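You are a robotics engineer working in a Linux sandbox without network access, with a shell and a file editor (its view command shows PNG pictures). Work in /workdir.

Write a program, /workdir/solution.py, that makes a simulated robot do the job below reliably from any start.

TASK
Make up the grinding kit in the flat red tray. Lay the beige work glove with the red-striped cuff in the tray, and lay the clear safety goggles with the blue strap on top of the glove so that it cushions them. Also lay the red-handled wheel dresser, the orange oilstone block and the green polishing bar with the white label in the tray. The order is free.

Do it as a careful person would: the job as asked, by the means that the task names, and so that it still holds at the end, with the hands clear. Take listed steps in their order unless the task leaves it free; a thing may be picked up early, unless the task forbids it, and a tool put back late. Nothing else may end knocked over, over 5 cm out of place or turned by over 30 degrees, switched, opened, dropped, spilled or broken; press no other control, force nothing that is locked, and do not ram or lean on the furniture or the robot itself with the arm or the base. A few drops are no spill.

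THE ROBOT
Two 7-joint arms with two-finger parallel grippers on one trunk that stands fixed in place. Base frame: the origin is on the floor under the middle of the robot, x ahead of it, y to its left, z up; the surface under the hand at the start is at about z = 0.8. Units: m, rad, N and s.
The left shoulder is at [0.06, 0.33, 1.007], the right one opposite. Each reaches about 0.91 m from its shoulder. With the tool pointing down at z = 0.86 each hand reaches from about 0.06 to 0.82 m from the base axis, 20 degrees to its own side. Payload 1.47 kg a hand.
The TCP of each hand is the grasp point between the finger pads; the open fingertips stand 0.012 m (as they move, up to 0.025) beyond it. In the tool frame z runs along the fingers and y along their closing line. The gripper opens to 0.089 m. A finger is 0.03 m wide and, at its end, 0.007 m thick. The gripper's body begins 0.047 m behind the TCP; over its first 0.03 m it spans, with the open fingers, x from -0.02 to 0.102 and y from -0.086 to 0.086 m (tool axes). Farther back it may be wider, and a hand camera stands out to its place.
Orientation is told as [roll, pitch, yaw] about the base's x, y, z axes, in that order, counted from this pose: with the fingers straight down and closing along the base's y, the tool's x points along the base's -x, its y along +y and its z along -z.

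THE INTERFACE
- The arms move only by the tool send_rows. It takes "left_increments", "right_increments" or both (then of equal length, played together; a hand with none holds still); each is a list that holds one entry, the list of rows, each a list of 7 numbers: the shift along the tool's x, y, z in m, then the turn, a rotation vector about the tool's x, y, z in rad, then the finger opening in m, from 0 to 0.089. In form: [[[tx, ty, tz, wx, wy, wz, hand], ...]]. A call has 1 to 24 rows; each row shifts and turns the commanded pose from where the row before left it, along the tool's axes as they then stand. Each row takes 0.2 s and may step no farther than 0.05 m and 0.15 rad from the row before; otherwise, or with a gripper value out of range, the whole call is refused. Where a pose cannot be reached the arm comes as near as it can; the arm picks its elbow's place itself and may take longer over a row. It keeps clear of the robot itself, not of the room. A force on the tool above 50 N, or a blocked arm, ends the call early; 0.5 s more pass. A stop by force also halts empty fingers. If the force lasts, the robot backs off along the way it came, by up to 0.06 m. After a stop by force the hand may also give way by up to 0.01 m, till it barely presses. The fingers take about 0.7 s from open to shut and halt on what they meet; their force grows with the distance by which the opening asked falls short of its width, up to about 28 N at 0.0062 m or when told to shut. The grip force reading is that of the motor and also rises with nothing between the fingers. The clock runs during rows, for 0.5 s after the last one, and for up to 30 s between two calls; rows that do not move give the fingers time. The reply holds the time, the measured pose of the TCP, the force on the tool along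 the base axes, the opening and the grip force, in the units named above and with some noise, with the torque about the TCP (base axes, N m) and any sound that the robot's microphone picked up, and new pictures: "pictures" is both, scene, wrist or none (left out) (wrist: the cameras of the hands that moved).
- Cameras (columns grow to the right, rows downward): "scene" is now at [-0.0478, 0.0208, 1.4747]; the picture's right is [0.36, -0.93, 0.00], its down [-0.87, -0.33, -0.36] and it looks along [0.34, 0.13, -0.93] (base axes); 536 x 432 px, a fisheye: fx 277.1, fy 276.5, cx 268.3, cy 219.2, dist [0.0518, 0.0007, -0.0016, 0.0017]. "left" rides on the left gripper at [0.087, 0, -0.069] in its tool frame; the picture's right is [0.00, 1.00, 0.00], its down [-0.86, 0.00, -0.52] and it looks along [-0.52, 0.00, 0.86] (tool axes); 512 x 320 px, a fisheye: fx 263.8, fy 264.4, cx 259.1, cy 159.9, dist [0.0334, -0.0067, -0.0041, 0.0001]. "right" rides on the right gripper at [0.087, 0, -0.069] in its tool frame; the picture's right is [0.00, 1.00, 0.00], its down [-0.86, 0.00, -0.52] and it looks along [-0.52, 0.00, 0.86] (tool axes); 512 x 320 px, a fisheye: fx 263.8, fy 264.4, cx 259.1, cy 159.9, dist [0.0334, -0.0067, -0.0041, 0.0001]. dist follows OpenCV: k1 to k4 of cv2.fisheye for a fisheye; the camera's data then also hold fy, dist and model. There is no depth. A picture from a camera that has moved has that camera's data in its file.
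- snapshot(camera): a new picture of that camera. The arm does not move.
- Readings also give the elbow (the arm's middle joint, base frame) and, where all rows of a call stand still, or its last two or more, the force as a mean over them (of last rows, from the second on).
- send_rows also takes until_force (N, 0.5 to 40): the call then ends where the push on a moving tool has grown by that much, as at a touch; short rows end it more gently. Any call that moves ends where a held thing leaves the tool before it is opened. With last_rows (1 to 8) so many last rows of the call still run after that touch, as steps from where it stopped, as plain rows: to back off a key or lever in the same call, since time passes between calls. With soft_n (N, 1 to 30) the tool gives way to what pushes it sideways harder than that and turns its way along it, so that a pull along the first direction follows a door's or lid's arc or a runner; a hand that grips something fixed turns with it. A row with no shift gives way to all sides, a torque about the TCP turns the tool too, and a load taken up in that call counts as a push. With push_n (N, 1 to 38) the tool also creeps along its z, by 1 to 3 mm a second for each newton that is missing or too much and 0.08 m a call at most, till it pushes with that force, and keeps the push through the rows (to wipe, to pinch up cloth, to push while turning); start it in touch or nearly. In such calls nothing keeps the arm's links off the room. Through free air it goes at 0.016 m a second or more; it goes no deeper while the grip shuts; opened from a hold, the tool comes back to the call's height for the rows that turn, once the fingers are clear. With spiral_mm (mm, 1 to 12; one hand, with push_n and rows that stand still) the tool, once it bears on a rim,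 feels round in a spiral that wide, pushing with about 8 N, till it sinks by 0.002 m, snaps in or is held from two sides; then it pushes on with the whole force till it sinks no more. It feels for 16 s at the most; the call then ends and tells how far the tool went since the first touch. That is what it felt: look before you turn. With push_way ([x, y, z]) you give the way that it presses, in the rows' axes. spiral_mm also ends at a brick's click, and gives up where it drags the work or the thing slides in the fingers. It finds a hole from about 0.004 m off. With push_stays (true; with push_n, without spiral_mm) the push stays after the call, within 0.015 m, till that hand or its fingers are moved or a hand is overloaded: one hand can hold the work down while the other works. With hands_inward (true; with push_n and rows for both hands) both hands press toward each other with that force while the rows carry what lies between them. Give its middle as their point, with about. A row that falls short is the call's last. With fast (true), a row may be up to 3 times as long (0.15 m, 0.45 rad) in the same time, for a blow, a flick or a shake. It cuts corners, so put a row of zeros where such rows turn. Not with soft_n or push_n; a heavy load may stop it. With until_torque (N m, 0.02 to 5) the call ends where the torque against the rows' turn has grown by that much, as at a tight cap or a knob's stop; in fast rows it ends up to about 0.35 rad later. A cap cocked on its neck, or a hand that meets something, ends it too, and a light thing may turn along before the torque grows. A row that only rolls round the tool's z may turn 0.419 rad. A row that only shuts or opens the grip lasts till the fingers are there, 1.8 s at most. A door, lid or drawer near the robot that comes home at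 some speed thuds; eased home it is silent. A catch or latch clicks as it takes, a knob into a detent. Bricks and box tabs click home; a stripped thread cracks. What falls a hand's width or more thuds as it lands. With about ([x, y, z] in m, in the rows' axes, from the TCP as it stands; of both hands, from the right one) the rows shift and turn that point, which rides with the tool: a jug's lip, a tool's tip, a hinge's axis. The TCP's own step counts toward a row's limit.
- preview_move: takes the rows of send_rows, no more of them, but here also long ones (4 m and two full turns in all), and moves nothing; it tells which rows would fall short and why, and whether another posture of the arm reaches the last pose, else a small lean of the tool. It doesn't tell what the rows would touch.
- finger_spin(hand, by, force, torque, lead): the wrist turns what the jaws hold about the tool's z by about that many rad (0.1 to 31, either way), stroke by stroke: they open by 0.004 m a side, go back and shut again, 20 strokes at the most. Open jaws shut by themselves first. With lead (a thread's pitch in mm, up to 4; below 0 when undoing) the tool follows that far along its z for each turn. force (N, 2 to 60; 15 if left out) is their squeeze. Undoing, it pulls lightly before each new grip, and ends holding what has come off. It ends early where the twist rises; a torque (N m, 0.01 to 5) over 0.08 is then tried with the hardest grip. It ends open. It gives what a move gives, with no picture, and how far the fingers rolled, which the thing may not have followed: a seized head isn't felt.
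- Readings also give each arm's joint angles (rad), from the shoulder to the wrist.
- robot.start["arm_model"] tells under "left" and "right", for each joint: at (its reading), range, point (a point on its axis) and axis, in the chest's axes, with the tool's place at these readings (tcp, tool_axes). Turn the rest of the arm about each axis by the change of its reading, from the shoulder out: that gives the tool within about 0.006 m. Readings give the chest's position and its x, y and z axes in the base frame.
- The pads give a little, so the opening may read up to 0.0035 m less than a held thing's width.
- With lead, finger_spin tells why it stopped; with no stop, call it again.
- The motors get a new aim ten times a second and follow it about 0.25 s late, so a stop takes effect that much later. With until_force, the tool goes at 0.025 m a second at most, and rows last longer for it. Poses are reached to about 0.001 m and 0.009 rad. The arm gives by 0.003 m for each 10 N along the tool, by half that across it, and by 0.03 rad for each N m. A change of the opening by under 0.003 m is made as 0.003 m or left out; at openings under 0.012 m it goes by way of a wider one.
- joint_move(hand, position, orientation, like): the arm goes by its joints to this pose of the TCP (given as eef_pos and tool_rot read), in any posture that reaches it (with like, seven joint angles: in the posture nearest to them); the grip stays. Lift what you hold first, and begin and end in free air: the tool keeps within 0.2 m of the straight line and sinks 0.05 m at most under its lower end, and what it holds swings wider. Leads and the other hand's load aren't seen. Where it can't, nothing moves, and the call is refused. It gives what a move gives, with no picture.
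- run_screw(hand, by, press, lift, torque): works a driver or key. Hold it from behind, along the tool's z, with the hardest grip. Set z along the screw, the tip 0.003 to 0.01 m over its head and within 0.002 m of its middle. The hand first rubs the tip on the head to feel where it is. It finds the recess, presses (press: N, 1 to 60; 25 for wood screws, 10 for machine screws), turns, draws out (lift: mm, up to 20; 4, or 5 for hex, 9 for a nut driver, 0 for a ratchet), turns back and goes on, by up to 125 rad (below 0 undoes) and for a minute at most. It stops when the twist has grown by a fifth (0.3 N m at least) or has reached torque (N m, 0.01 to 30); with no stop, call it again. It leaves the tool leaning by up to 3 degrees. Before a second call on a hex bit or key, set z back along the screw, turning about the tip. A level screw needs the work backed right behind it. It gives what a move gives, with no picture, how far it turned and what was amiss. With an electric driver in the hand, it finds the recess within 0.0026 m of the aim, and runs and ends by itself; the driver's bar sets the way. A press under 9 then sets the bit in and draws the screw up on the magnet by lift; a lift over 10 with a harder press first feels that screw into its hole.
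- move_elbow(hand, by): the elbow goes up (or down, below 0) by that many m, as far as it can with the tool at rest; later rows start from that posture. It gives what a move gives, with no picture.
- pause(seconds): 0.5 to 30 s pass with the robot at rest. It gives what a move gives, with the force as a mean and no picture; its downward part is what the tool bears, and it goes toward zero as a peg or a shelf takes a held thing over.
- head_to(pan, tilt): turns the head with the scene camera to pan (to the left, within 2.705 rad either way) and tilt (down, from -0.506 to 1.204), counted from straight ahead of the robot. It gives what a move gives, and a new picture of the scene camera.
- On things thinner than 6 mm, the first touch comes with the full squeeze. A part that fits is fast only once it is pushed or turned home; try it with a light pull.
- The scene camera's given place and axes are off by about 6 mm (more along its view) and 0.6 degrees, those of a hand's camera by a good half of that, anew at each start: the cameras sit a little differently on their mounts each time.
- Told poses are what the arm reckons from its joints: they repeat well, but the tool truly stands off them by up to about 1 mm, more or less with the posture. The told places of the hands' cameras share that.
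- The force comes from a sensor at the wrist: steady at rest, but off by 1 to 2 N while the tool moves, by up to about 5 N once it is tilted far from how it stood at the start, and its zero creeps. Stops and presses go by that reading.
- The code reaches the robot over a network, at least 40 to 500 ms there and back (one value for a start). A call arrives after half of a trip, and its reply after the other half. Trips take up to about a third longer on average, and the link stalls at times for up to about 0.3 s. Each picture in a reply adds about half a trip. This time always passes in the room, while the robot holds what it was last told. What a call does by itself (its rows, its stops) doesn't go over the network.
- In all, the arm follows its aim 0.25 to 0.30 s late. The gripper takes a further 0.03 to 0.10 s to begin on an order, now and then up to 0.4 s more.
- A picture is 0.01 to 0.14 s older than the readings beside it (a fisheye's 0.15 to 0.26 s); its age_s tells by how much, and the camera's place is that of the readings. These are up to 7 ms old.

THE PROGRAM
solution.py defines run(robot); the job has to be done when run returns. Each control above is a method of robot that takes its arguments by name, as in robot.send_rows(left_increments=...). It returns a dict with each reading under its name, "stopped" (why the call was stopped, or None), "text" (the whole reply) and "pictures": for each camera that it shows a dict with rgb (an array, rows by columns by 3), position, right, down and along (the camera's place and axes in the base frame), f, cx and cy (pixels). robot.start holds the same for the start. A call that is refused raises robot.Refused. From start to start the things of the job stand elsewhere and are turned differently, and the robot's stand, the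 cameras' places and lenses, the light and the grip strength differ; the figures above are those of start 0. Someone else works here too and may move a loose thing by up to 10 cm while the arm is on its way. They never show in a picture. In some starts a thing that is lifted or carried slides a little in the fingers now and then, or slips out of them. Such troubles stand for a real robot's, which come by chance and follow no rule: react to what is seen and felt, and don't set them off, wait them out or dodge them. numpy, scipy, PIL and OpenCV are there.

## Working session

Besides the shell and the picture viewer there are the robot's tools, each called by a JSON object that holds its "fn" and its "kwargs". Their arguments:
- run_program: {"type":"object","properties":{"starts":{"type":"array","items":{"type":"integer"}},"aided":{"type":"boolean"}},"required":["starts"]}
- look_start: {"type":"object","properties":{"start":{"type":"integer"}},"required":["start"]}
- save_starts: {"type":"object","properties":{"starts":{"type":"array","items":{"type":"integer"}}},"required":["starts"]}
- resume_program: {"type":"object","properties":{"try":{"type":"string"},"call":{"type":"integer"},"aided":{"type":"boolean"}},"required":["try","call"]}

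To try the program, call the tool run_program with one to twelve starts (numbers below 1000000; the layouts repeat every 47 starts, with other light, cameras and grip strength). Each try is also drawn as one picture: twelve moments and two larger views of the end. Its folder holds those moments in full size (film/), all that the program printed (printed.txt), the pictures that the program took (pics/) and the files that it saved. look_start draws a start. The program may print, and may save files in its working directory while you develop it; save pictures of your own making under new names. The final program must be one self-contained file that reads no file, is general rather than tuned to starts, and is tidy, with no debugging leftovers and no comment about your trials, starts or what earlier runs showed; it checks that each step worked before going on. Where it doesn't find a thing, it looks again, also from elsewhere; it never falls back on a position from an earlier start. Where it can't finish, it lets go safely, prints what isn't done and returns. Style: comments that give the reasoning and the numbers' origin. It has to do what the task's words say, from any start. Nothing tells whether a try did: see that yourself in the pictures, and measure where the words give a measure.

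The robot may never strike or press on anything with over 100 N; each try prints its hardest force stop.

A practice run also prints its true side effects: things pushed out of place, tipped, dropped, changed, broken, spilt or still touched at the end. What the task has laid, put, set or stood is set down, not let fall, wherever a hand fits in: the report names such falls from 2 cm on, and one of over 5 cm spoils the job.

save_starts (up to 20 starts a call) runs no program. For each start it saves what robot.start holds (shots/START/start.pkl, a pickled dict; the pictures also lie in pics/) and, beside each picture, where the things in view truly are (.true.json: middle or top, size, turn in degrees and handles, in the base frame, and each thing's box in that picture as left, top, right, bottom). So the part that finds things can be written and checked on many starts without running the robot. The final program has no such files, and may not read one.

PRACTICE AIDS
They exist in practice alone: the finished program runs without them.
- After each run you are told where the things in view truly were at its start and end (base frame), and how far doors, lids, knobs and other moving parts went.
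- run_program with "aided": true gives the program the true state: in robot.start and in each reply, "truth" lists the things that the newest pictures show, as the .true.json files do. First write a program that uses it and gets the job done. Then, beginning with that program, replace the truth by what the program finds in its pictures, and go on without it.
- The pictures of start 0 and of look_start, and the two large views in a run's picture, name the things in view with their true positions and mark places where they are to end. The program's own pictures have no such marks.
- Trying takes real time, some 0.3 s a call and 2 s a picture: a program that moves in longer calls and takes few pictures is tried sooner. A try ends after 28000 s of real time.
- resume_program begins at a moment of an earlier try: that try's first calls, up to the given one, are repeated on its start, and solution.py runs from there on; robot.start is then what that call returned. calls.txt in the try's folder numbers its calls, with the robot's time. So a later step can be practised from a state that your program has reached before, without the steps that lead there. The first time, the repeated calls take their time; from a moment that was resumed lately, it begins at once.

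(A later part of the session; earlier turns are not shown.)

```bash
cd /workdir && ls runs/051_start165; grep -v "^ *call" runs/051_start165/log.txt | cut -c1-220 | head -150
```

```text
calls.txt
film
film.png
log.txt
pics
printed.txt
solution.py
view_005_scene.pkl
view_009_right.pkl
view_012_right.pkl
view_015_right.pkl
view_020_left.pkl
view_023_left.pkl
view_026_left.pkl
view_031_left.pkl
view_034_left.pkl
view_049_right.pkl
view_054_left.pkl
view_057_left.pkl
view_060_left.pkl
view_063_left.pkl
view_080_right.pkl
view_085_left.pkl
view_090_right.pkl
view_103_right.pkl
view_108_left.pkl
view_112_left.pkl
view_126_left.pkl
view_133_left.pkl
  1    3.7 l park<survey<attempt          n0   p [0.17, 0.6198, 1.1201] r [-0.0, 0.0, -1.93] F [0.0, -0.1, 0.0] w 0.0887 q [-1.2, -0.5, -0.0, 2.1, -0.0, 1.6, 0.0] 
  2    7.5 r park<survey<attempt          n0   p [0.1694, -0.6205, 1.1204] r [0.0, 0.0, 1.93] F [0.2, -0.3, -0.1] w 0.0887 q [-1.1, -0.6, -0.0, 2.1, -0.0, 1.6, 0.0] 
  5    9.8 PICTURE scene overview<survey<attempt glove(0.566 0.494 -99 z0.800-0.826 t0) tray(0.730 -0.050 -88 z0.800-0.825 t0) goggles(0.812 0.406 174 z0.799-0.876 t1) dresser(0.604 -0.343 -43 z0.800-0.823 t0) stone(0.76
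      SEEN tray 0.734 -0.049 93 z0.800 shown 1.00 match 1.00 doubt 15 moved -1
      SEEN glove 0.554 0.495 -97 z0.800 shown 1.00 match 0.95 doubt 16 moved -1
      SEEN goggles 0.808 0.403 175 z0.800 shown 1.00 match 0.94 doubt 19 moved -1
      SEEN bar 0.689 0.240 71 z0.800 shown 1.00 match 1.00 doubt 16 moved -1
      SEEN stone 0.777 -0.353 102 z0.800 shown 1.00 match 1.00 doubt 19 moved -1
      SEEN dresser 0.612 -0.343 -43 z0.800 shown 1.00 match 0.93 doubt 16 moved -1
  6   17.2 r reach<travel<view            n24  p [0.599, -0.0127, 1.1094] r [0.29, 0.02, -1.37] F [0.0, -0.2, 0.1] w 0.0887 q [-0.1, 0.4, 0.9, 1.3, -0.5, 1.3, -1.0] 
  7   18.2 r reach<travel<view            n2   p [0.6175, 0.0138, 1.1095] r [0.3, 0.02, -1.24] F [0.2, -0.1, 0.1] w 0.0887 q [-0.0, 0.6, 0.9, 1.2, -0.6, 1.3, -1.1] 
  9   19.3 PICTURE right view<calibrate<attempt glove(0.566 0.494 -99 z0.800-0.826 t0) tray(0.730 -0.050 -88 z0.800-0.825 t0) goggles(0.812 0.406 174 z0.799-0.876 t1) dresser(0.604 -0.343 -43 z0.800-0.823 t0) stone(0.766
 10   23.9 r reach<travel<view            n15  p [0.6827, -0.0696, 1.1281] r [0.0, 0.5, -2.74] F [-0.2, 0.0, 0.1] w 0.0887 q [-0.2, 0.4, 0.7, 1.4, -0.4, 1.0, 0.2] 
 12   24.9 PICTURE right view<calibrate<attempt glove(0.566 0.494 -99 z0.800-0.826 t0) tray(0.730 -0.050 -88 z0.800-0.825 t0) goggles(0.812 0.406 174 z0.799-0.876 t1) dresser(0.604 -0.343 -43 z0.800-0.823 t0) stone(0.766
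 13   28.7 r reach<travel<view            n15  p [0.6963, -0.1761, 1.106] r [-0.3, 0.02, 2.03] F [-0.2, 0.0, 0.2] w 0.0887 q [-0.1, 0.4, 0.4, 1.2, -0.2, 1.2, 1.4] 
 15   29.8 PICTURE right view<calibrate<attempt glove(0.566 0.494 -99 z0.800-0.826 t0) tray(0.730 -0.050 -88 z0.800-0.825 t0) goggles(0.812 0.406 174 z0.799-0.876 t1) dresser(0.604 -0.343 -43 z0.800-0.823 t0) stone(0.766
      SEEN tray 0.734 -0.056 92 z0.800 shown 0.80 match 1.01 doubt 5 moved 7
      SEEN tray 0.729 -0.056 93 z0.800 shown 0.83 match 1.01 doubt 5 moved 8
      SEEN tray 0.728 -0.051 92 z0.800 shown 0.89 match 1.01 doubt 5 moved 6
    MOUNT [-1.2 -3.4 -2.3] [-0.02 -0.11  0.36]
      SEEN stone 0.766 -0.351 98 z0.800 shown 1.00 match 1.01 doubt 11 moved 15
      SEEN dresser 0.619 -0.326 -65 z0.800 shown 0.32 match 0.65 doubt 24 moved 42
      SEEN goggles 0.815 0.398 175 z0.800 shown 0.74 match 0.90 doubt 10 moved 10
      SEEN bar 0.694 0.239 68 z0.800 shown 1.00 match 1.02 doubt 8 moved 8
 16   37.5 r park<view<calibrate          n0   p [0.1708, -0.6199, 1.12] r [0.0, 0.0, 1.93] F [0.0, -0.1, 0.1] w 0.0887 q [-1.2, -0.5, -0.0, 2.1, -0.0, 1.6, 0.0] 
 17   43.8 l reach<travel<view            n24  p [0.664, 0.1153, 1.098] r [0.39, 0.03, -2.14] F [-1.0, 0.3, -0.1] w 0.0887 q [-0.5, 0.5, 1.1, 1.4, -0.4, 1.1, 1.6] 
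 18   44.8 l reach<travel<view            n2   p [0.6857, 0.0935, 1.0969] r [0.4, 0.03, -2.15] F [-0.5, 0.1, -0.1] w 0.0887 q [-0.4, 0.6, 1.0, 1.3, -0.5, 1.1, 1.6] 
 20   45.9 PICTURE left view<calibrate<attempt glove(0.566 0.494 -99 z0.800-0.826 t0) tray(0.730 -0.050 -88 z0.800-0.825 t0) goggles(0.812 0.406 174 z0.799-0.876 t1) dresser(0.604 -0.343 -43 z0.800-0.823 t0) stone(0.766 
 21   51.9 l reach<travel<view            n22  p [0.6825, -0.0258, 1.1303] r [0.0, 0.5, 2.62] F [-0.5, 0.5, -0.4] w 0.0887 q [-0.1, 0.8, 1.1, 1.0, -0.8, 1.2, 0.3] 
 23   53.0 PICTURE left view<calibrate<attempt glove(0.566 0.494 -99 z0.800-0.826 t0) tray(0.730 -0.050 -88 z0.800-0.825 t0) goggles(0.812 0.406 174 z0.799-0.876 t1) dresser(0.604 -0.343 -43 z0.800-0.823 t0) stone(0.766 
 24   58.2 l reach<travel<view            n22  p [0.5831, -0.0868, 1.0963] r [-0.4, 0.03, 1.12] F [-0.4, 0.5, -0.2] w 0.0887 q [-0.1, 0.7, 1.4, 1.3, -1.0, 1.3, -0.9] 
 26   59.2 PICTURE left view<calibrate<attempt glove(0.566 0.494 -99 z0.800-0.826 t0) tray(0.730 -0.050 -88 z0.800-0.825 t0) goggles(0.812 0.406 174 z0.799-0.876 t1) dresser(0.604 -0.343 -43 z0.800-0.823 t0) stone(0.766 
    MOUNT [ 0.6  2.4 -1.5] [0.11 0.18 0.14]
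      SEEN goggles 0.813 0.401 170 z0.800 shown 0.74 match 0.86 doubt 10 moved 10
      SEEN stone 0.762 -0.355 99 z0.800 shown 1.00 match 1.02 doubt 8 moved 6
      SEEN dresser 0.598 -0.344 -44 z0.800 shown 1.00 match 0.86 doubt 8 moved 10
    PLAN glove [ 0.568  0.486 -1.721  0.8  ] left cost 1.4 open 0.089 pick [-0.   -0.26  2.99] hold [-0.   -0.44  3.19] at [0.119 0.036 0.035] spot [-0.025  0.02   0.   ] target 0.709 -0.077 91 (0.4s)
 27   68.8 l reach<travel<view            n24  p [0.5852, 0.2181, 1.0734] r [-0.22, 0.01, 2.69] F [-0.7, 0.6, -0.5] w 0.0887 q [-0.7, 0.4, 1.3, 1.5, -0.6, 1.5, 0.1] 
 28   74.3 l reach<travel<view            n24  p [0.5871, 0.5373, 1.0486] r [-0.01, 0.0, -1.95] F [-0.5, 0.6, -0.5] w 0.0887 q [-1.0, 0.4, 0.9, 1.4, -0.3, 1.5, 1.0] 
 29   75.3 l reach<travel<view            n2   p [0.587, 0.5506, 1.0485] r [0.0, 0.01, -1.87] F [-0.8, 0.7, 0.0] w 0.0887 q [-1.1, 0.5, 0.9, 1.4, -0.4, 1.5, 1.1] 
 31   76.4 PICTURE left view<inspect<approach glove(0.566 0.494 -99 z0.800-0.826 t0) tray(0.730 -0.050 -88 z0.800-0.825 t0) goggles(0.812 0.406 174 z0.799-0.876 t1) dresser(0.604 -0.343 -43 z0.800-0.823 t0) stone(0.766 -
      SEEN glove 0.559 0.499 -98 z0.800 shown 1.00 match 1.01 doubt 4 moved 15
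    PLAN glove [ 0.559  0.499 -1.717  0.8  ] left cost 1.3 open 0.089 pick [-0.   -0.26  2.99] hold [-0.   -0.44  3.19] at [0.119 0.036 0.035] spot [-0.025  0.02   0.   ] target 0.709 -0.077 91 (0.3s)
 32   81.1 l reach<travel<approach        n11  p [0.5811, 0.3888, 0.8674] r [-0.26, -0.0, -1.87] F [-0.3, -0.1, -0.1] w 0.0887 q [-0.7, 0.6, 0.8, 1.7, -0.5, 1.3, 1.5] 
 34   82.1 PICTURE left approach<put<_put glove(0.566 0.494 -99 z0.800-0.826 t0) tray(0.730 -0.050 -88 z0.800-0.825 t0) goggles(0.812 0.406 174 z0.799-0.876 t1) dresser(0.604 -0.343 -43 z0.800-0.823 t0) stone(0.766 -0.35
 35   85.6 l lower<descend<pinch_glove    n10 u3.0 p [0.5808, 0.3894, 0.8254] r [-0.26, 0.0, -1.87] F [-0.9, 0.2, 1.1] w 0.0887 q [-0.7, 0.7, 0.8, 1.7, -0.6, 1.3, 1.6] STOP stopped in row 10 (left hand): the force on the
 36   87.8 l reach<pinch_glove<move_glove n8   p [0.5564, 0.3963, 0.8284] r [-0.25, 0.0, -1.88] F [0.0, -0.5, -0.4] w 0.0887 q [-0.8, 0.6, 0.8, 1.8, -0.5, 1.2, 1.5] 
 37   91.0 l pinch_glove<move_glove<put   n13 p8 p [0.5445, 0.4007, 0.8336] r [-0.44, 0.0, -1.88] F [1.1, 0.0, 6.0] w 0.0536 q [-0.7, 0.7, 0.7, 1.7, -0.5, 1.5, 1.5] 
 38   92.5 l set_fingers<grip<pinch_glove n1   p [0.5428, 0.4018, 0.8397] r [-0.45, -0.0, -1.87] F [-7.2, 1.4, 19.7] w 0.0360 q [-0.7, 0.7, 0.7, 1.6, -0.5, 1.5, 1.5] 
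      HELD glove [101 -23  19] yaw -101.0 tilt 64 [0.788, 0.876]
 39   95.5 l haul<<genexpr><lift          n12  p [0.5398, 0.4018, 0.9749] r [-0.44, 0.0, -1.88] F [-0.9, 0.3, -1.8] w 0.0324 q [-0.7, 0.5, 0.8, 1.5, -0.4, 1.8, 1.4] 
      HELD glove [94 16 44] yaw -108.0 tilt 67 [0.849, 1.006]
 40  100.0 l _carry<move_glove<put        n19  p [0.5775, 0.1645, 0.98] r [-0.44, 0.0, 2.34] F [-0.9, 0.7, -1.8] w 0.0320 q [-0.5, 0.3, 1.1, 1.9, -0.8, 1.1, 0.1] 
      HELD glove [100  21  44] yaw 134.0 tilt 66 [0.852, 1.012]
 41  101.0 l set_fingers<_carry<move_glove n1   p [0.5779, 0.1649, 0.9807] r [-0.44, -0.0, 2.34] F [-0.5, 0.4, -0.6] w 0.0497 q [-0.5, 0.3, 1.1, 1.9, -0.7, 1.1, 0.1] 
DROP [0.58 0.16 0.98] ([0.628, 0.102], 139.0, 8, 0.859)
Setback: .
 43  108.0 l reach<travel<park            n24  p [0.187, 0.6017, 1.1135] r [-0.02, 0.0, -2.02] F [-0.7, 0.2, -0.4] w 0.0887 q [-1.2, -0.6, 0.0, 2.1, 0.0, 1.6, -0.0] 
 44  109.0 l reach<travel<park            n2   p [0.1706, 0.6207, 1.1187] r [0.01, 0.0, -1.94] F [-0.4, 0.4, -0.3] w 0.0887 q [-1.2, -0.5, -0.0, 2.1, 0.0, 1.6, 0.0] 
 45  109.9 l park<view<inspect            n0   p [0.1697, 0.6202, 1.1209] r [0.01, 0.0, -1.94] F [-0.4, 0.5, -0.4] w 0.0887 q [-1.2, -0.5, -0.0, 2.1, 0.0, 1.6, -0.0] 
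 46  116.1 r reach<travel<view            n24  p [0.6584, -0.2007, 1.1026] r [-0.29, -0.01, 1.93] F [0.0, 0.1, 0.0] w 0.0887 q [-0.6, 0.4, 1.0, 1.4, -0.4, 1.2, 1.6] 
 47  117.1 r reach<travel<view            n2   p [0.6797, -0.1824, 1.1021] r [-0.3, -0.01, 1.93] F [-0.3, -0.2, -0.2] w 0.0887 q [-0.5, 0.5, 1.0, 1.3, -0.4, 1.3, 1.7] 
 49  118.2 PICTURE right view<inspect<put glove(0.628 0.102 139 z0.799-0.860 t8) tray(0.730 -0.050 -88 z0.800-0.825 t0) goggles(0.812 0.406 174 z0.799-0.876 t1) dresser(0.604 -0.343 -43 z0.800-0.823 t0) stone(0.766 -0.35
      SEEN glove:flip 0.623 0.120 140 z0.802 shown 1.00 match 0.60 doubt 9 moved 210
      SEEN dresser 0.607 -0.343 -43 z0.800 shown 0.47 match 1.02 doubt 8 moved 10
    PLAN glove [0.623 0.12  2.436 0.825] left cost 0.9 open 0.089 pick [-0.   -0.26  2.99] hold [-0.   -0.44  3.19] at [0.119 0.036 0.035] spot [-0.025  0.02   0.   ] target 0.712 -0.079 91 (0.3s)
 50  123.5 r park<view<inspect            n0   p [0.1702, -0.6198, 1.1204] r [-0.0, -0.0, 1.93] F [-0.1, -0.1, -0.2] w 0.0887 q [-1.2, -0.5, -0.0, 2.1, -0.0, 1.6, 0.0] 
 51  129.1 l reach<travel<view            n24  p [0.564, 0.1578, 1.078] r [-0.0, 0.45, 2.85] F [-0.6, 0.4, -0.3] w 0.0884 q [-0.7, -0.3, 0.9, 2.0, 0.3, 0.8, -0.2] 
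 52  130.1 l reach<travel<view            n2   p [0.5817, 0.1379, 1.0761] r [0.0, 0.47, 2.79] F [-0.2, 0.7, -0.5] w 0.0884 q [-0.7, -0.2, 1.0, 2.0, 0.2, 0.8, -0.1] 
 54  131.2 PICTURE left view<inspect<approach glove(0.628 0.102 139 z0.799-0.860 t8) tray(0.730 -0.050 -88 z0.800-0.825 t0) goggles(0.812 0.406 174 z0.799-0.876 t1) dresser(0.604 -0.343 -43 z0.800-0.823 t0) stone(0.766 -
      SEEN tray 0.725 -0.053 92 z0.800 shown 0.61 match 0.79 doubt 5 moved 6
      SEEN glove 0.629 0.102 141 z0.802 shown 1.00 match 0.61 doubt 5 moved 20
      SEEN dresser 0.598 -0.349 -43 z0.800 shown 1.00 match 0.84 doubt 12 moved 12
    PLAN glove [0.629 0.102 2.456 0.832] left cost 3.4 open 0.089 pick [-0.   -0.26  2.99] hold [-0.   -0.44  3.19] at [0.119 0.036 0.035] spot [-0.025  0.02   0.   ] target 0.706 -0.078 92 (0.3s)
 55  135.4 l reach<travel<approach        n9   p [0.5236, 0.14, 0.8993] r [-0.26, -0.0, 2.3] F [-0.8, 0.7, -0.1] w 0.0887 q [-0.5, 0.2, 1.1, 2.1, -0.6, 0.9, 0.0] 
 57  136.5 PICTURE left approach<put<_put glove(0.628 0.102 139 z0.799-0.860 t8) tray(0.730 -0.050 -88 z0.800-0.825 t0) goggles(0.812 0.406 174 z0.799-0.876 t1) dresser(0.604 -0.343 -43 z0.800-0.823 t0) stone(0.766 -0.35
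      SEEN glove:flip 0.606 0.161 -137 z0.800 shown 0.77 match 0.63 doubt 4 moved 150
 58  139.6 l reach<travel<view            n9   p [0.5865, 0.1188, 1.083] r [0.0, 0.47, 2.76] F [-0.7, 0.6, -0.6] w 0.0887 q [-0.7, -0.1, 1.1, 1.9, 0.1, 0.8, -0.1] 
 60  140.7 PICTURE left view<inspect<approach glove(0.628 0.102 139 z0.799-0.860 t8) tray(0.730 -0.050 -88 z0.800-0.825 t0) goggles(0.812 0.406 174 z0.799-0.876 t1) dresser(0.604 -0.343 -43 z0.800-0.823 t0) stone(0.766 -
      SEEN dresser 0.597 -0.346 -43 z0.800 shown 1.00 match 0.86 doubt 11 moved 11
    PLAN glove [0.628 0.102 2.456 0.832] left cost 3.4 open 0.089 pick [-0.   -0.26  2.99] hold [-0.   -0.44  3.19] at [0.119 0.036 0.035] spot [-0.025  0.02   0.   ] target 0.707 -0.078 91 (0.3s)
 61  145.1 l reach<travel<approach        n9   p [0.5228, 0.1403, 0.8995] r [-0.25, -0.0, 2.3] F [-0.1, 0.4, -0.3] w 0.0887 q [-0.5, 0.2, 1.1, 2.1, -0.6, 0.9, 0.0] 
 63  146.1 PICTURE left approach<put<_put glove(0.628 0.102 139 z0.799-0.860 t8) tray(0.730 -0.050 -88 z0.800-0.825 t0) goggles(0.812 0.406 174 z0.799-0.876 t1) dresser(0.604 -0.343 -43 z0.800-0.823 t0) stone(0.766 -0.35
      SEEN glove:flip 0.606 0.161 -137 z0.800 shown 0.77 match 0.62 doubt 3 moved 149
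 64  149.8 l lower<descend<pinch_glove    n16 u3.0 p [0.5228, 0.1415, 0.8503] r [-0.26, -0.0, 2.3] F [0.2, 1.0, -0.3] w 0.0887 q [-0.4, 0.4, 1.0, 2.1, -0.7, 0.8, 0.1] STOP stopped in row 12 (left hand): the force on the 
 65  152.1 l reach<pinch_glove<move_glove n8   p [0.5426, 0.157, 0.8535] r [-0.26, -0.0, 2.3] F [-0.8, 0.4, -0.2] w 0.0887 q [-0.5, 0.4, 0.9, 2.1, -0.7, 0.8, 0.1] 
 66  155.4 l pinch_glove<move_glove<put   n13 p8 p [0.5553, 0.1667, 0.8458] r [-0.44, 0.0, 2.3] F [-1.9, 0.2, 4.2] w 0.0628 q [-0.3, 0.4, 0.8, 2.1, -1.0, 0.8, 0.3] 
 67  157.7 l pinch_glove<move_glove<put   n6  p8 p [0.5582, 0.1693, 0.8451] r [-0.5, 0.0, 2.29] F [-1.8, 0.2, 4.1] w 0.0625 q [-0.3, 0.4, 0.8, 2.1, -1.1, 0.8, 0.4] 
 68  159.6 l pinch_glove<move_glove<put   n6  p8 p [0.5637, 0.1738, 0.8401] r [-0.56, 0.01, 2.3] F [-2.2, 0.3, 4.6] w 0.0560 q [-0.3, 0.4, 0.8, 2.1, -1.2, 0.9, 0.5] 
 69  160.9 l set_fingers<grip<pinch_glove n1   p [0.5672, 0.1781, 0.8435] r [-0.58, 0.01, 2.31] F [2.6, 4.4, 8.9] w 0.0367 q [-0.3, 0.4, 0.7, 2.1, -1.2, 0.9, 0.5] 
      HELD glove [102 -18   6] yaw 122.0 tilt 52 [0.795, 0.905]
 70  164.0 l haul<<genexpr><lift          n12  p [0.5659, 0.1758, 0.9825] r [-0.56, -0.0, 2.3] F [-0.6, 0.5, -1.4] w 0.0308 q [-0.3, 0.1, 0.8, 2.0, -0.7, 1.0, 0.0] 
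      HELD glove [93 37 17] yaw 112.0 tilt 59 [0.867, 1.028]
 71  166.0 l _carry<move_glove<put        n7   p [0.7013, 0.088, 0.9831] r [-0.47, 0.01, 1.82] F [-0.3, 0.5, -1.6] w 0.0308 q [-0.2, 0.6, 0.8, 1.5, -0.9, 1.0, -0.4] 
      HELD glove [91 27 22] yaw 84.0 tilt 63 [0.873, 1.03]
 72  167.0 l set_fingers<_carry<move_glove n1   p [0.7008, 0.0879, 0.9826] r [-0.47, 0.0, 1.82] F [-0.6, 1.0, -0.2] w 0.0504 q [-0.2, 0.6, 0.8, 1.5, -0.9, 1.0, -0.4] 
DROP [0.7  0.09 0.98] ([0.728, 0.014], 90.0, 6, 0.867)
Setback: .
 74  173.9 l reach<travel<park            n24  p [0.1937, 0.6004, 1.1156] r [-0.02, 0.0, -2.04] F [-0.2, 0.5, -0.4] w 0.0887 q [-1.1, -0.6, -0.0, 2.1, -0.0, 1.6, 0.0] 
 75  174.9 l reach<travel<park            n2   p [0.1721, 0.6221, 1.1213] r [-0.0, -0.0, -1.94] F [-0.6, 0.6, -0.3] w 0.0887 q [-1.1, -0.5, -0.1, 2.1, -0.0, 1.6, 0.0] 
 76  175.8 l park<view<inspect            n0   p [0.1704, 0.62, 1.1199] r [0.0, 0.0, -1.93] F [-0.5, 1.0, -0.1] w 0.0887 q [-1.2, -0.6, -0.0, 2.1, -0.0, 1.6, 0.0] 
 77  182.0 r reach<travel<view            n24  p [0.6577, -0.2031, 1.104] r [-0.29, -0.0, 1.93] F [-0.2, 0.0, -0.1] w 0.0887 q [-0.6, 0.4, 1.0, 1.4, -0.4, 1.2, 1.6] 
 78  183.1 r reach<travel<view            n2   p [0.6785, -0.1846, 1.103] r [-0.3, -0.01, 1.93] F [0.0, -0.4, 0.1] w 0.0887 q [-0.5, 0.5, 1.0, 1.3, -0.4, 1.3, 1.7] 
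 80  184.1 PICTURE right view<inspect<put glove(0.728 0.014 90 z0.792-0.867 t6) tray(0.732 -0.053 -88 z0.800-0.825 t0) goggles(0.812 0.406 174 z0.799-0.876 t1) dresser(0.604 -0.343 -43 z0.800-0.823 t0) stone(0.766 -0.352
      SEEN tray 0.734 -0.056 92 z0.800 shown 0.89 match 1.01 doubt 5 moved 9
      SEEN glove:hump 0.740 0.033 95 z0.802 shown 1.00 match 0.63 doubt 8 moved 167
    PLAN glove NONE [0.74  0.033 1.662 0.832]
 81  189.5 r park<view<inspect            n0   p [0.1713, -0.6203, 1.1196] r [0.0, -0.0, 1.93] F [0.1, -0.5, 0.1] w 0.0887 q [-1.2, -0.5, -0.0, 2.1, -0.0, 1.6, 0.0] 
 82  195.1 l reach<travel<view            n24  p [0.6743, 0.073, 1.0862] r [0.0, 0.45, 2.8] F [0.5, 1.0, -0.6] w 0.0887 q [-0.4, 0.5, 1.1, 1.4, -0.6, 1.0, 0.4] 
 83  196.2 l reach<travel<view            n2   p [0.6958, 0.0497, 1.0845] r [0.01, 0.46, 2.73] F [-0.3, 1.0, -0.3] w 0.0887 q [-0.3, 0.6, 1.0, 1.3, -0.6, 1.1, 0.3] 
 85  197.2 PICTURE left view<inspect<approach glove(0.728 0.014 90 z0.792-0.867 t6) tray(0.732 -0.053 -88 z0.800-0.825 t0) goggles(0.812 0.406 174 z0.799-0.876 t1) dresser(0.604 -0.343 -43 z0.800-0.823 t0) stone(0.766 -0
      SEEN glove:hump 0.735 -0.001 92 z0.802 shown 1.00 match 0.85 doubt 5 moved 38
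      SEEN dresser 0.597 -0.345 -43 z0.800 shown 1.00 match 0.85 doubt 10 moved 12
    PLAN glove NONE [ 0.735 -0.001  1.598  0.832]
 86  200.8 l park<view<inspect            n0   p [0.1685, 0.6201, 1.1201] r [0.01, 0.0, -1.93] F [-0.5, 1.0, 0.2] w 0.0887 q [-1.2, -0.6, -0.0, 2.1, -0.0, 1.6, 0.0] 
 87  207.1 r reach<travel<view            n24  p [0.6692, -0.0459, 1.0839] r [0.0, 0.45, -2.76] F [0.0, -0.2, -0.4] w 0.0887 q [-0.3, 0.5, 1.1, 1.4, -0.7, 1.0, 0.4] 
 88  208.1 r reach<travel<view            n2   p [0.6908, -0.0201, 1.0822] r [-0.0, 0.47, -2.69] F [-0.1, 0.0, 0.0] w 0.0887 q [-0.2, 0.7, 1.0, 1.3, -0.7, 1.1, 0.3] 
 90  209.2 PICTURE right view<inspect<free glove(0.728 0.014 90 z0.792-0.867 t6) tray(0.732 -0.053 -88 z0.800-0.825 t0) goggles(0.812 0.406 174 z0.799-0.876 t1) dresser(0.604 -0.343 -43 z0.800-0.823 t0) stone(0.766 -0.35
      SEEN goggles 0.814 0.398 176 z0.800 shown 0.56 match 0.90 doubt 9 moved 8
      SEEN bar 0.700 0.243 72 z0.800 shown 1.00 match 1.02 doubt 7 moved 15
      SEEN stone 0.767 -0.350 100 z0.800 shown 1.00 match 1.02 doubt 8 moved 8
    FREE glove [0.739 0.001 1.594 0.832] ('left', np.float64(0.7), array([ 0.679, -0.001,  1.594,  0.802]), array([-0.015, -0.005,  0.05 ])) (0.1s)
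 91  213.1 r park<slide<free              n0   p [0.1694, -0.6204, 1.1204] r [-0.0, 0.0, 1.93] F [-0.3, -0.1, 0.1] w 0.0887 q [-1.2, -0.5, -0.0, 2.1, -0.0, 1.6, 0.0] 
 92  219.7 l reach<travel<slide           n24  p [0.7204, 0.0141, 0.9333] r [-0.0, 0.43, -3.07] F [-0.2, 0.4, -0.3] w 0.0700 q [-2.1, -0.9, 2.3, 1.3, 0.5, 0.9, 0.4] 
 93  220.8 l reach<travel<slide           n2   p [0.7442, -0.0118, 0.9252] r [-0.0, 0.44, -3.12] F [-0.3, 0.8, -0.1] w 0.0700 q [-2.2, -1.0, 2.4, 1.0, 0.5, 0.9, 0.3] 
 94  224.1 l lower<slide<free             n17 u3.0 p [0.7451, -0.0145, 0.8733] r [0.0, 0.45, -3.12] F [-1.0, 0.1, 1.3] w 0.0700 q [-2.2, -1.0, 2.4, 1.1, 0.5, 0.8, 0.3] STOP stopped in row 13 (left hand): the force on the
 95  227.7 l press_along<slide<free       n15 p6 p [0.6846, -0.0157, 0.856] r [0.0, 0.45, -3.12] F [-0.7, 1.6, 1.5] w 0.0700 q [-2.0, -0.9, 2.3, 1.5, 0.6, 0.6, 0.3] 
 96  229.7 l reach<rise<slide             n3   p [0.6848, -0.0165, 0.9004] r [0.0, 0.45, -3.12] F [-0.2, 0.8, -0.2] w 0.0700 q [-2.0, -0.9, 2.3, 1.4, 0.5, 0.7, 0.3] 
 97  235.5 l reach<travel<park            n24  p [0.1907, 0.5931, 1.1118] r [0.0, 0.02, -1.98] F [0.1, 0.5, 0.0] w 0.0887 q [-1.1, -0.6, -0.0, 2.2, -0.0, 1.6, 0.1] 
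 98  236.5 l reach<travel<park            n2   p [0.1694, 0.6186, 1.1217] r [0.0, -0.0, -1.93] F [0.1, 0.5, 0.1] w 0.0887 q [-1.1, -0.6, -0.1, 2.1, -0.0, 1.6, 0.0] 
 99  237.4 l park<view<inspect            n0   p [0.1702, 0.6198, 1.1194] r [0.0, -0.0, -1.93] F [-0.7, 0.6, 0.2] w 0.0887 q [-1.2, -0.5, -0.0, 2.1, -0.0, 1.6, 0.0] 
100  242.8 r reach<travel<view            n24  p [0.6649, -0.2031, 1.1043] r [-0.28, -0.01, 1.93] F [-0.2, 0.5, 0.0] w 0.0887 q [-0.6, 0.4, 1.0, 1.4, -0.4, 1.2, 1.6] 
101  243.8 r reach<travel<view            n2   p [0.6863, -0.1856, 1.1021] r [-0.3, -0.01, 1.93] F [0.2, -0.4, 0.0] w 0.0887 q [-0.5, 0.5, 1.0, 1.3, -0.4, 1.3, 1.7] 
103  244.9 PICTURE right view<inspect<put glove(0.678 0.015 88 z0.803-0.829 t0) tray(0.732 -0.053 -88 z0.800-0.825 t0) goggles(0.812 0.406 174 z0.799-0.876 t1) dresser(0.604 -0.343 -43 z0.800-0.823 t0) stone(0.766 -0.352
      SEEN glove 0.686 0.005 89 z0.802 shown 1.00 match 1.00 doubt 6 moved 11
      SEEN dresser 0.608 -0.343 -43 z0.800 shown 0.50 match 1.02 doubt 7 moved 12
    PLAN glove [0.686 0.005 1.553 0.802] left cost 3.1 open 0.089 pick [ 0.    0.26 -0.16] hold [0.   0.44 0.04] at [0.119 0.036 0.035] spot [0.025 0.    0.   ] target 0.733 -0.031 91 (0.3s)
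104  250.3 r park<view<inspect            n0   p [0.1712, -0.6205, 1.1196] r [0.0, 0.0, 1.94] F [-0.2, -0.2, 0.0] w 0.0887 q [-1.2, -0.5, -0.0, 2.1, -0.0, 1.6, 0.0] 
105  255.9 l reach<travel<view            n24  p [0.6245, 0.05, 1.0553] r [-0.0, 0.45, 2.73] F [-0.2, 0.9, -0.2] w 0.0887 q [-0.5, 0.4, 1.2, 1.7, -0.6, 0.9, 0.4] 
106  256.9 l reach<travel<view            n2   p [0.6445, 0.0258, 1.052] r [-0.0, 0.47, 2.66] F [0.1, 0.6, -0.3] w 0.0887 q [-0.4, 0.5, 1.1, 1.6, -0.6, 0.9, 0.4] 
108  258.0 PICTURE left view<inspect<approach glove(0.678 0.015 88 z0.803-0.829 t0) tray(0.732 -0.053 -88 z0.800-0.825 t0) goggles(0.812 0.406 174 z0.799-0.876 t1) dresser(0.604 -0.343 -43 z0.800-0.823 t0) stone(0.766 -0
      SEEN glove 0.681 0.006 88 z0.802 shown 1.00 match 1.02 doubt 4 moved 6
      SEEN stone 0.760 -0.357 98 z0.800 shown 0.48 match 1.02 doubt 9 moved 12
      SEEN dresser 0.597 -0.346 -44 z0.800 shown 1.00 match 0.85 doubt 9 moved 11
    PLAN glove [0.681 0.006 1.539 0.802] left cost 2.9 open 0.089 pick [ 0.    0.26 -0.16] hold [0.   0.44 0.04] at [0.119 0.036 0.035] spot [0.025 0.    0.   ] target 0.728 -0.030 91 (0.3s)
109  265.3 l reach<travel<approach        n24  p [0.6473, 0.1085, 0.8774] r [0.24, 0.02, -1.83] F [-0.2, 0.7, -0.5] w 0.0887 q [-0.2, 0.6, 0.6, 1.7, -0.5, 0.8, 2.0] 
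110  266.3 l reach<travel<approach        n2   p [0.6473, 0.1118, 0.8698] r [0.26, 0.0, -1.76] F [0.0, 0.2, 0.3] w 0.0887 q [-0.2, 0.6, 0.6, 1.8, -0.5, 0.7, 2.1] 
112  267.4 PICTURE left approach<put<_put glove(0.678 0.015 88 z0.803-0.829 t0) tray(0.732 -0.053 -88 z0.800-0.825 t0) goggles(0.812 0.406 174 z0.799-0.876 t1) dresser(0.604 -0.343 -43 z0.800-0.823 t0) stone(0.766 -0.352
113  270.8 l lower<descend<pinch_glove    n10 u3.0 p [0.6473, 0.1117, 0.8282] r [0.26, -0.0, -1.76] F [-0.3, 0.7, 0.2] w 0.0887 q [-0.1, 0.6, 0.6, 1.8, -0.6, 0.6, 2.1] STOP stopped in row 10 (left hand): the force on the
114  273.1 l reach<pinch_glove<move_glove n8   p [0.6722, 0.1077, 0.8313] r [0.26, -0.0, -1.76] F [-1.0, 0.9, -0.4] w 0.0887 q [-0.1, 0.7, 0.5, 1.7, -0.6, 0.7, 2.1] 
```

```bash
cd /workdir && sed -n '151,200p' runs/051_start165/log.txt | cut -c1-260; cat runs/051_start165/printed.txt | tail -20 | cut -c1-400; cat dev/x17.py
```

```text
115  276.6 l pinch_glove<move_glove<put   n13 p8 p [0.6883, 0.1046, 0.8362] r [0.45, -0.0, -1.76] F [-0.7, 0.5, 1.2] w 0.0533 q [-0.0, 0.6, 0.4, 1.8, -0.7, 0.4, 2.3] STOP stopped in row 13 (left hand): the held thing left the tool; the commanded pose is now th
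116  278.3 l set_fingers<grip<pinch_glove n1   p [0.6911, 0.1043, 0.8413] r [0.46, -0.0, -1.76] F [1.0, 0.3, 6.3] w 0.0360 q [-0.0, 0.6, 0.4, 1.8, -0.7, 0.4, 2.3] 
      HELD glove [-95  24  18] yaw 86.0 tilt 65 [0.792, 0.879]
117  281.4 l haul<<genexpr><lift          n12  p [0.6906, 0.1051, 0.9803] r [0.45, -0.0, -1.76] F [-0.2, 0.7, -1.5] w 0.0328 q [-0.2, 0.4, 0.6, 1.7, -0.5, 0.7, 2.1] 
      HELD glove [-90 -14  47] yaw 80.0 tilt 66 [0.852, 1.012]
118  283.0 l haul<carry<_carry            n5   p [0.766, 0.1063, 0.9819] r [0.44, -0.0, -1.5] F [0.1, 0.0, -1.5] w 0.0328 q [0.1, 0.7, 0.4, 1.2, -0.6, 1.0, 2.3] 
      HELD glove [-93 -14  48] yaw 95.0 tilt 67 [0.852, 1.013]
119  286.5 l haul<move_glove<put          n9  u3.0 p [0.7674, 0.1069, 0.9199] r [0.44, -0.0, -1.5] F [-0.2, 0.8, -1.9] w 0.0328 q [0.1, 0.8, 0.4, 1.3, -0.6, 0.8, 2.3] STOP stopped in row 8 (left hand): the force on the tool changed by as much as was asked; the
      HELD glove [-93 -15  39] yaw 95.0 tilt 68 [0.803, 0.953]
120  292.0 l press_along<move_glove<put   n24 p10 p [0.6894, 0.087, 0.857] r [0.45, -0.01, -1.49] F [0.0, 0.5, 0.5] w 0.0328 q [0.1, 0.6, 0.3, 1.7, -0.7, 0.6, 2.6] 
      HELD glove [-95  14  20] yaw 95.0 tilt 67 [0.8, 0.891]
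121  293.1 l lower<move_glove<put         n5  u3.0 p [0.6896, 0.087, 0.8559] r [0.44, -0.02, -1.49] F [-0.2, 0.1, 0.7] w 0.0328 q [0.1, 0.6, 0.3, 1.7, -0.7, 0.6, 2.6] STOP stopped in row 3 (left hand): the force on the tool changed by as much as was asked; the
      HELD glove [-95  14  20] yaw 95.0 tilt 67 [0.8, 0.89]
122  294.3 l set_fingers<move_glove<put   n1   p [0.6888, 0.0876, 0.8553] r [0.44, 0.0, -1.5] F [-0.3, 0.5, -0.2] w 0.0704 q [0.1, 0.6, 0.3, 1.7, -0.7, 0.6, 2.6] 
123  295.7 l reach<rise<move_glove        n4   p [0.6891, 0.0868, 0.9353] r [0.44, 0.0, -1.5] F [-0.1, 0.7, -0.6] w 0.0700 q [0.1, 0.5, 0.4, 1.6, -0.6, 0.7, 2.4] 
124  298.1 l reach<travel<view            n8   p [0.6451, 0.0911, 1.0875] r [0.25, -0.16, -1.52] F [0.1, 0.3, -0.2] w 0.0887 q [-0.0, 0.3, 0.5, 1.4, -0.2, 1.2, 2.1] 
126  299.2 PICTURE left view<inspect<review glove(0.722 -0.022 91 z0.803-0.829 t0) tray(0.732 -0.053 -88 z0.800-0.825 t0) goggles(0.812 0.406 174 z0.799-0.876 t1) dresser(0.604 -0.343 -43 z0.800-0.823 t0) stone(0.766 -0.352 -81 z0.800-0.820 t0) bar(0.697 0.247
    ARRANGE from [0.025 0.002] -0 ('left', np.float64(1.4), array([0.779, 0.   , 1.605])) (2.1s)
127  308.2 l reach<travel<slide           n22  p [0.7285, -0.0448, 0.8974] r [0.0, 0.6, -3.11] F [-0.5, 1.1, -0.4] w 0.0700 q [0.3, 0.9, 0.5, 1.2, -1.0, 0.8, 1.2] 
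128  311.2 l lower<slide<arrange_glove    n11 u3.0 p [0.7293, -0.0449, 0.8523] r [0.0, 0.6, -3.11] F [-0.7, 0.7, 0.6] w 0.0700 q [0.3, 0.9, 0.4, 1.2, -1.1, 0.7, 1.2] STOP stopped in row 11 (left hand): the force on the tool changed by as much as was asked; the
129  314.6 l press_along<slide<arrange_glove n14 p6 p [0.7803, -0.0156, 0.8516] r [0.01, 0.6, -3.11] F [-3.3, -0.5, 6.0] w 0.0707 q [0.3, 1.1, 0.4, 1.0, -1.0, 0.7, 1.1] 
130  315.8 l reach<rise<slide             n3   p [0.7811, -0.0142, 0.8905] r [-0.0, 0.6, -3.12] F [0.5, 0.5, -0.1] w 0.0700 q [0.3, 1.0, 0.5, 1.0, -0.9, 0.8, 1.0] 
131  319.1 l reach<travel<view            n11  p [0.6979, 0.0264, 1.1228] r [0.28, 0.42, -3.06] F [-0.2, 0.2, -0.6] w 0.0887 q [-0.1, 0.6, 0.8, 1.2, -0.5, 1.1, 0.7] 
133  320.2 PICTURE left view<inspect<review glove(0.773 0.006 91 z0.803-0.829 t0) tray(0.732 -0.053 -88 z0.800-0.825 t0) goggles(0.812 0.406 174 z0.799-0.876 t1) dresser(0.604 -0.343 -43 z0.800-0.823 t0) stone(0.766 -0.352 -81 z0.800-0.820 t0) bar(0.697 0.247 
      SEEN goggles 0.813 0.403 169 z0.800 shown 0.45 match 1.02 doubt 8 moved 11
    ARRANGE from [ 0.05 -0.05] -0 None (2.1s)
Glove: True True 4
Not done: bar, stone, dresser, goggles
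Glove: True True 4

# practice only: the glove is let fall (or turned over) on purpose, to test the recovery; the run ends after the glove
class _Done(Exception): pass
_carry0=Job.carry
def _carry(self,name,hand,goal,load,gripped):
    rng=self.__dict__.setdefault('rng',np.random.default_rng(int(abs(np.sum(self.robot.start['pictures']['scene']['rgb'].astype(int)) if DROPS else 0))+SEED))
    n=self.__dict__.setdefault('drops',[DROPS])
    if n[0]>0:
        n[0]-=1
        ob=blocks(self.places,[name]); first=self.pose(hand)
        if n[0]==DROPS-1 and rng.random()<FLIP:
            v=first[1][:,1]*[1,1,0]; v=unit(v)*np.sign(v@load.mean(0)*-1)      # the glove's +v
            low=raised(first,-0.095); self.follow(hand,[low],step=0.012); self.follow(hand,[(low[0]-0.1*v,low[1])],step=0.012); kind='FLIP'
        else:
            way,_=route(hand,first,goal,self.width(hand),ob,load,self.area)
            fine=[]
            for a,b in zip([first]+way,way): fine+=list(zip(*between(a,b,np.arange(1,5)/4)))
            k=rng.integers(-len(fine)//3,len(fine)); kind='DROP'
            if k<0: self.follow(hand,[raised(first,-rng.uniform(0,0.09))],step=0.015)
            else: self.follow(hand,fine[3:k:4]+[fine[k]],step=0.032)
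        self.set_fingers(hand,0.05); self.call('pause',seconds=0.5)
        t=[t for t in self.readings.get('truth') or [] if _NM.get(t['name'])==name]
        print(kind,np.round(self.pose(hand)[0],2),t and (t[0]['centre'][:2],t[0]['yaw'],t[0]['tilt'],t[0]['foot_top_z'][1]))
        self.places[name]=Place(*self.pose(hand)[0][:2],0,BENCH)
        raise self.robot.Refused('.') if 0 else Setback('.')
    return _carry0(self,name,hand,goal,load,gripped)
Job.carry=_carry
_put0=Job.put
def _put(self,name):
    if name!='glove': print('Glove:',self.lies_well('glove'),'glove' in self.laid,self.attempts['glove']); raise _Done
    return _put0(self,name)
Job.put=_put
_work0=Job.work
def _work(self):
    try: _work0(self)
    except _Done: pass
Job.work=_work
SEED=5; DROPS=2; FLIP=0.0
```

```bash
cd /workdir && for d in runs/042_* runs/041_* runs/051_*; do echo -n "$(basename $d) "; grep -E "press_along<move_glove|lower<move_glove|haul<move_glove" $d/log.txt | sed -E 's/.*(press_along|lower|haul)<.* p \[[^,]*,[^,]*, ([0-9.]*)\] r .* F \[[^,]*,[^,]*, ([-0-9.]*)\].*/\1 \2 \3/' | tr '\n' '|'; echo; done; tail -5 runs/051_start165/calls.txt | cut -c1-200
```

```text
042_start106 haul 0.9793 -1.7|haul 0.9141 -1.1|press_along 0.8683 -0.1|lower 0.8547 1.5|
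042_start107 haul 0.9778 -1.6|haul 0.9701 -0.3|press_along 0.9178 1.4|lower 0.9156 0.0|
042_start108 haul 0.9832 -1.5|haul 0.9102 -0.9|press_along 0.8637 -0.1|lower 0.8495 0.0|
042_start109 haul 0.9749 -1.6|haul 0.9036 -0.8|press_along 0.8582 -0.3|lower 0.8491 0.1|
042_start110 haul 0.9788 -1.8|haul 0.9261 -0.4|press_along 0.8787 0.6|lower 0.8668 0.2|
042_start111 haul 0.979 -1.0|haul 0.9105 -0.4|press_along 0.8609 0.6|lower 0.852 0.4|
042_start112 haul 0.9766 -1.0|haul 0.9004 -0.1|press_along 0.8668 -0.3|lower 0.8481 -0.5|
042_start113 haul 0.9786 -1.9|haul 0.9106 -0.7|press_along 0.8494 -0.3|lower 0.846 0.2|
042_start114 haul 0.9783 -1.8|haul 0.9294 -1.5|press_along 0.8765 -0.1|lower 0.8658 -0.2|
042_start115 haul 0.9785 -1.3|haul 0.9344 -0.3|press_along 0.8799 -0.7|lower 0.8654 0.2|
042_start116 haul 0.9821 -1.6|haul 0.9211 0.5|press_along 0.8816 0.8|lower 0.877 0.5|
042_start117 haul 0.9789 0.6|haul 0.9772 -0.7|haul 0.9322 0.6|press_along 0.8921 0.2|lower 0.8849 -0.5|
041_start20 haul 0.9792 -1.4|haul 0.9183 -1.0|press_along 0.8676 -0.1|lower 0.857 0.0|
041_start21 haul 0.9737 -2.0|haul 0.9801 0.4|haul 0.9773 -1.1|haul 0.8996 0.3|press_along 0.8619 -0.2|lower 0.8447 0.4|
041_start22 haul 0.9782 -2.1|haul 0.9133 -1.1|press_along 0.8597 0.1|lower 0.8528 1.6|
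041_start23 haul 0.9791 -1.2|haul 0.8996 0.0|press_along 0.8716 -0.5|lower 0.8463 0.7|
041_start24 haul 0.9789 -2.2|haul 0.915 -0.3|press_along 0.8657 0.4|lower 0.8588 0.6|
041_start25 haul 0.9757 -1.7|haul 0.965 -1.6|press_along 0.9098 1.2|lower 0.8898 0.7|
041_start26 haul 0.9746 -1.7|haul 0.9111 -1.0|press_along 0.8548 -1.0|lower 0.8492 -0.1|
041_start27 haul 0.9772 -1.5|haul 0.9152 0.1|press_along 0.8619 -0.5|lower 0.8557 -0.2|
041_start28 haul 0.9766 -1.5|haul 0.9343 -1.2|press_along 0.8805 0.2|lower 0.8761 -1.3|
041_start29 haul 0.9769 -1.6|haul 0.9112 -1.1|press_along 0.861 -0.1|lower 0.8549 -0.4|
041_start30 haul 0.9764 -0.8|haul 0.9214 -0.9|press_along 0.8719 -0.5|lower 0.8626 0.6|
041_start31 haul 0.9769 -1.1|haul 0.9214 -0.4|press_along 0.8742 1.0|lower 0.8711 0.4|
051_start164 haul 0.9362 -0.8|press_along 0.8797 0.5|lower 0.8626 -0.7|
051_start165 haul 0.9199 -1.9|press_along 0.857 0.5|lower 0.8559 0.7|
051_start166 
051_start167 haul 0.9139 -0.1|press_along 0.8543 -0.8|lower 0.8491 -0.1|
051_start170 haul 0.9384 -1.2|press_along 0.8811 -0.8|lower 0.8733 -0.1|
051_start171 haul 0.9135 -0.4|press_along 0.8726 -0.5|lower 0.8585 -0.1|
051_start172 haul 0.8963 -0.8|press_along 0.838 0.7|lower 0.8371 1.2|
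129 314.6 s send_rows
130 315.8 s send_rows
131 319.1 s send_rows
132 320.2 s pause
133 320.3 s snapshot
```

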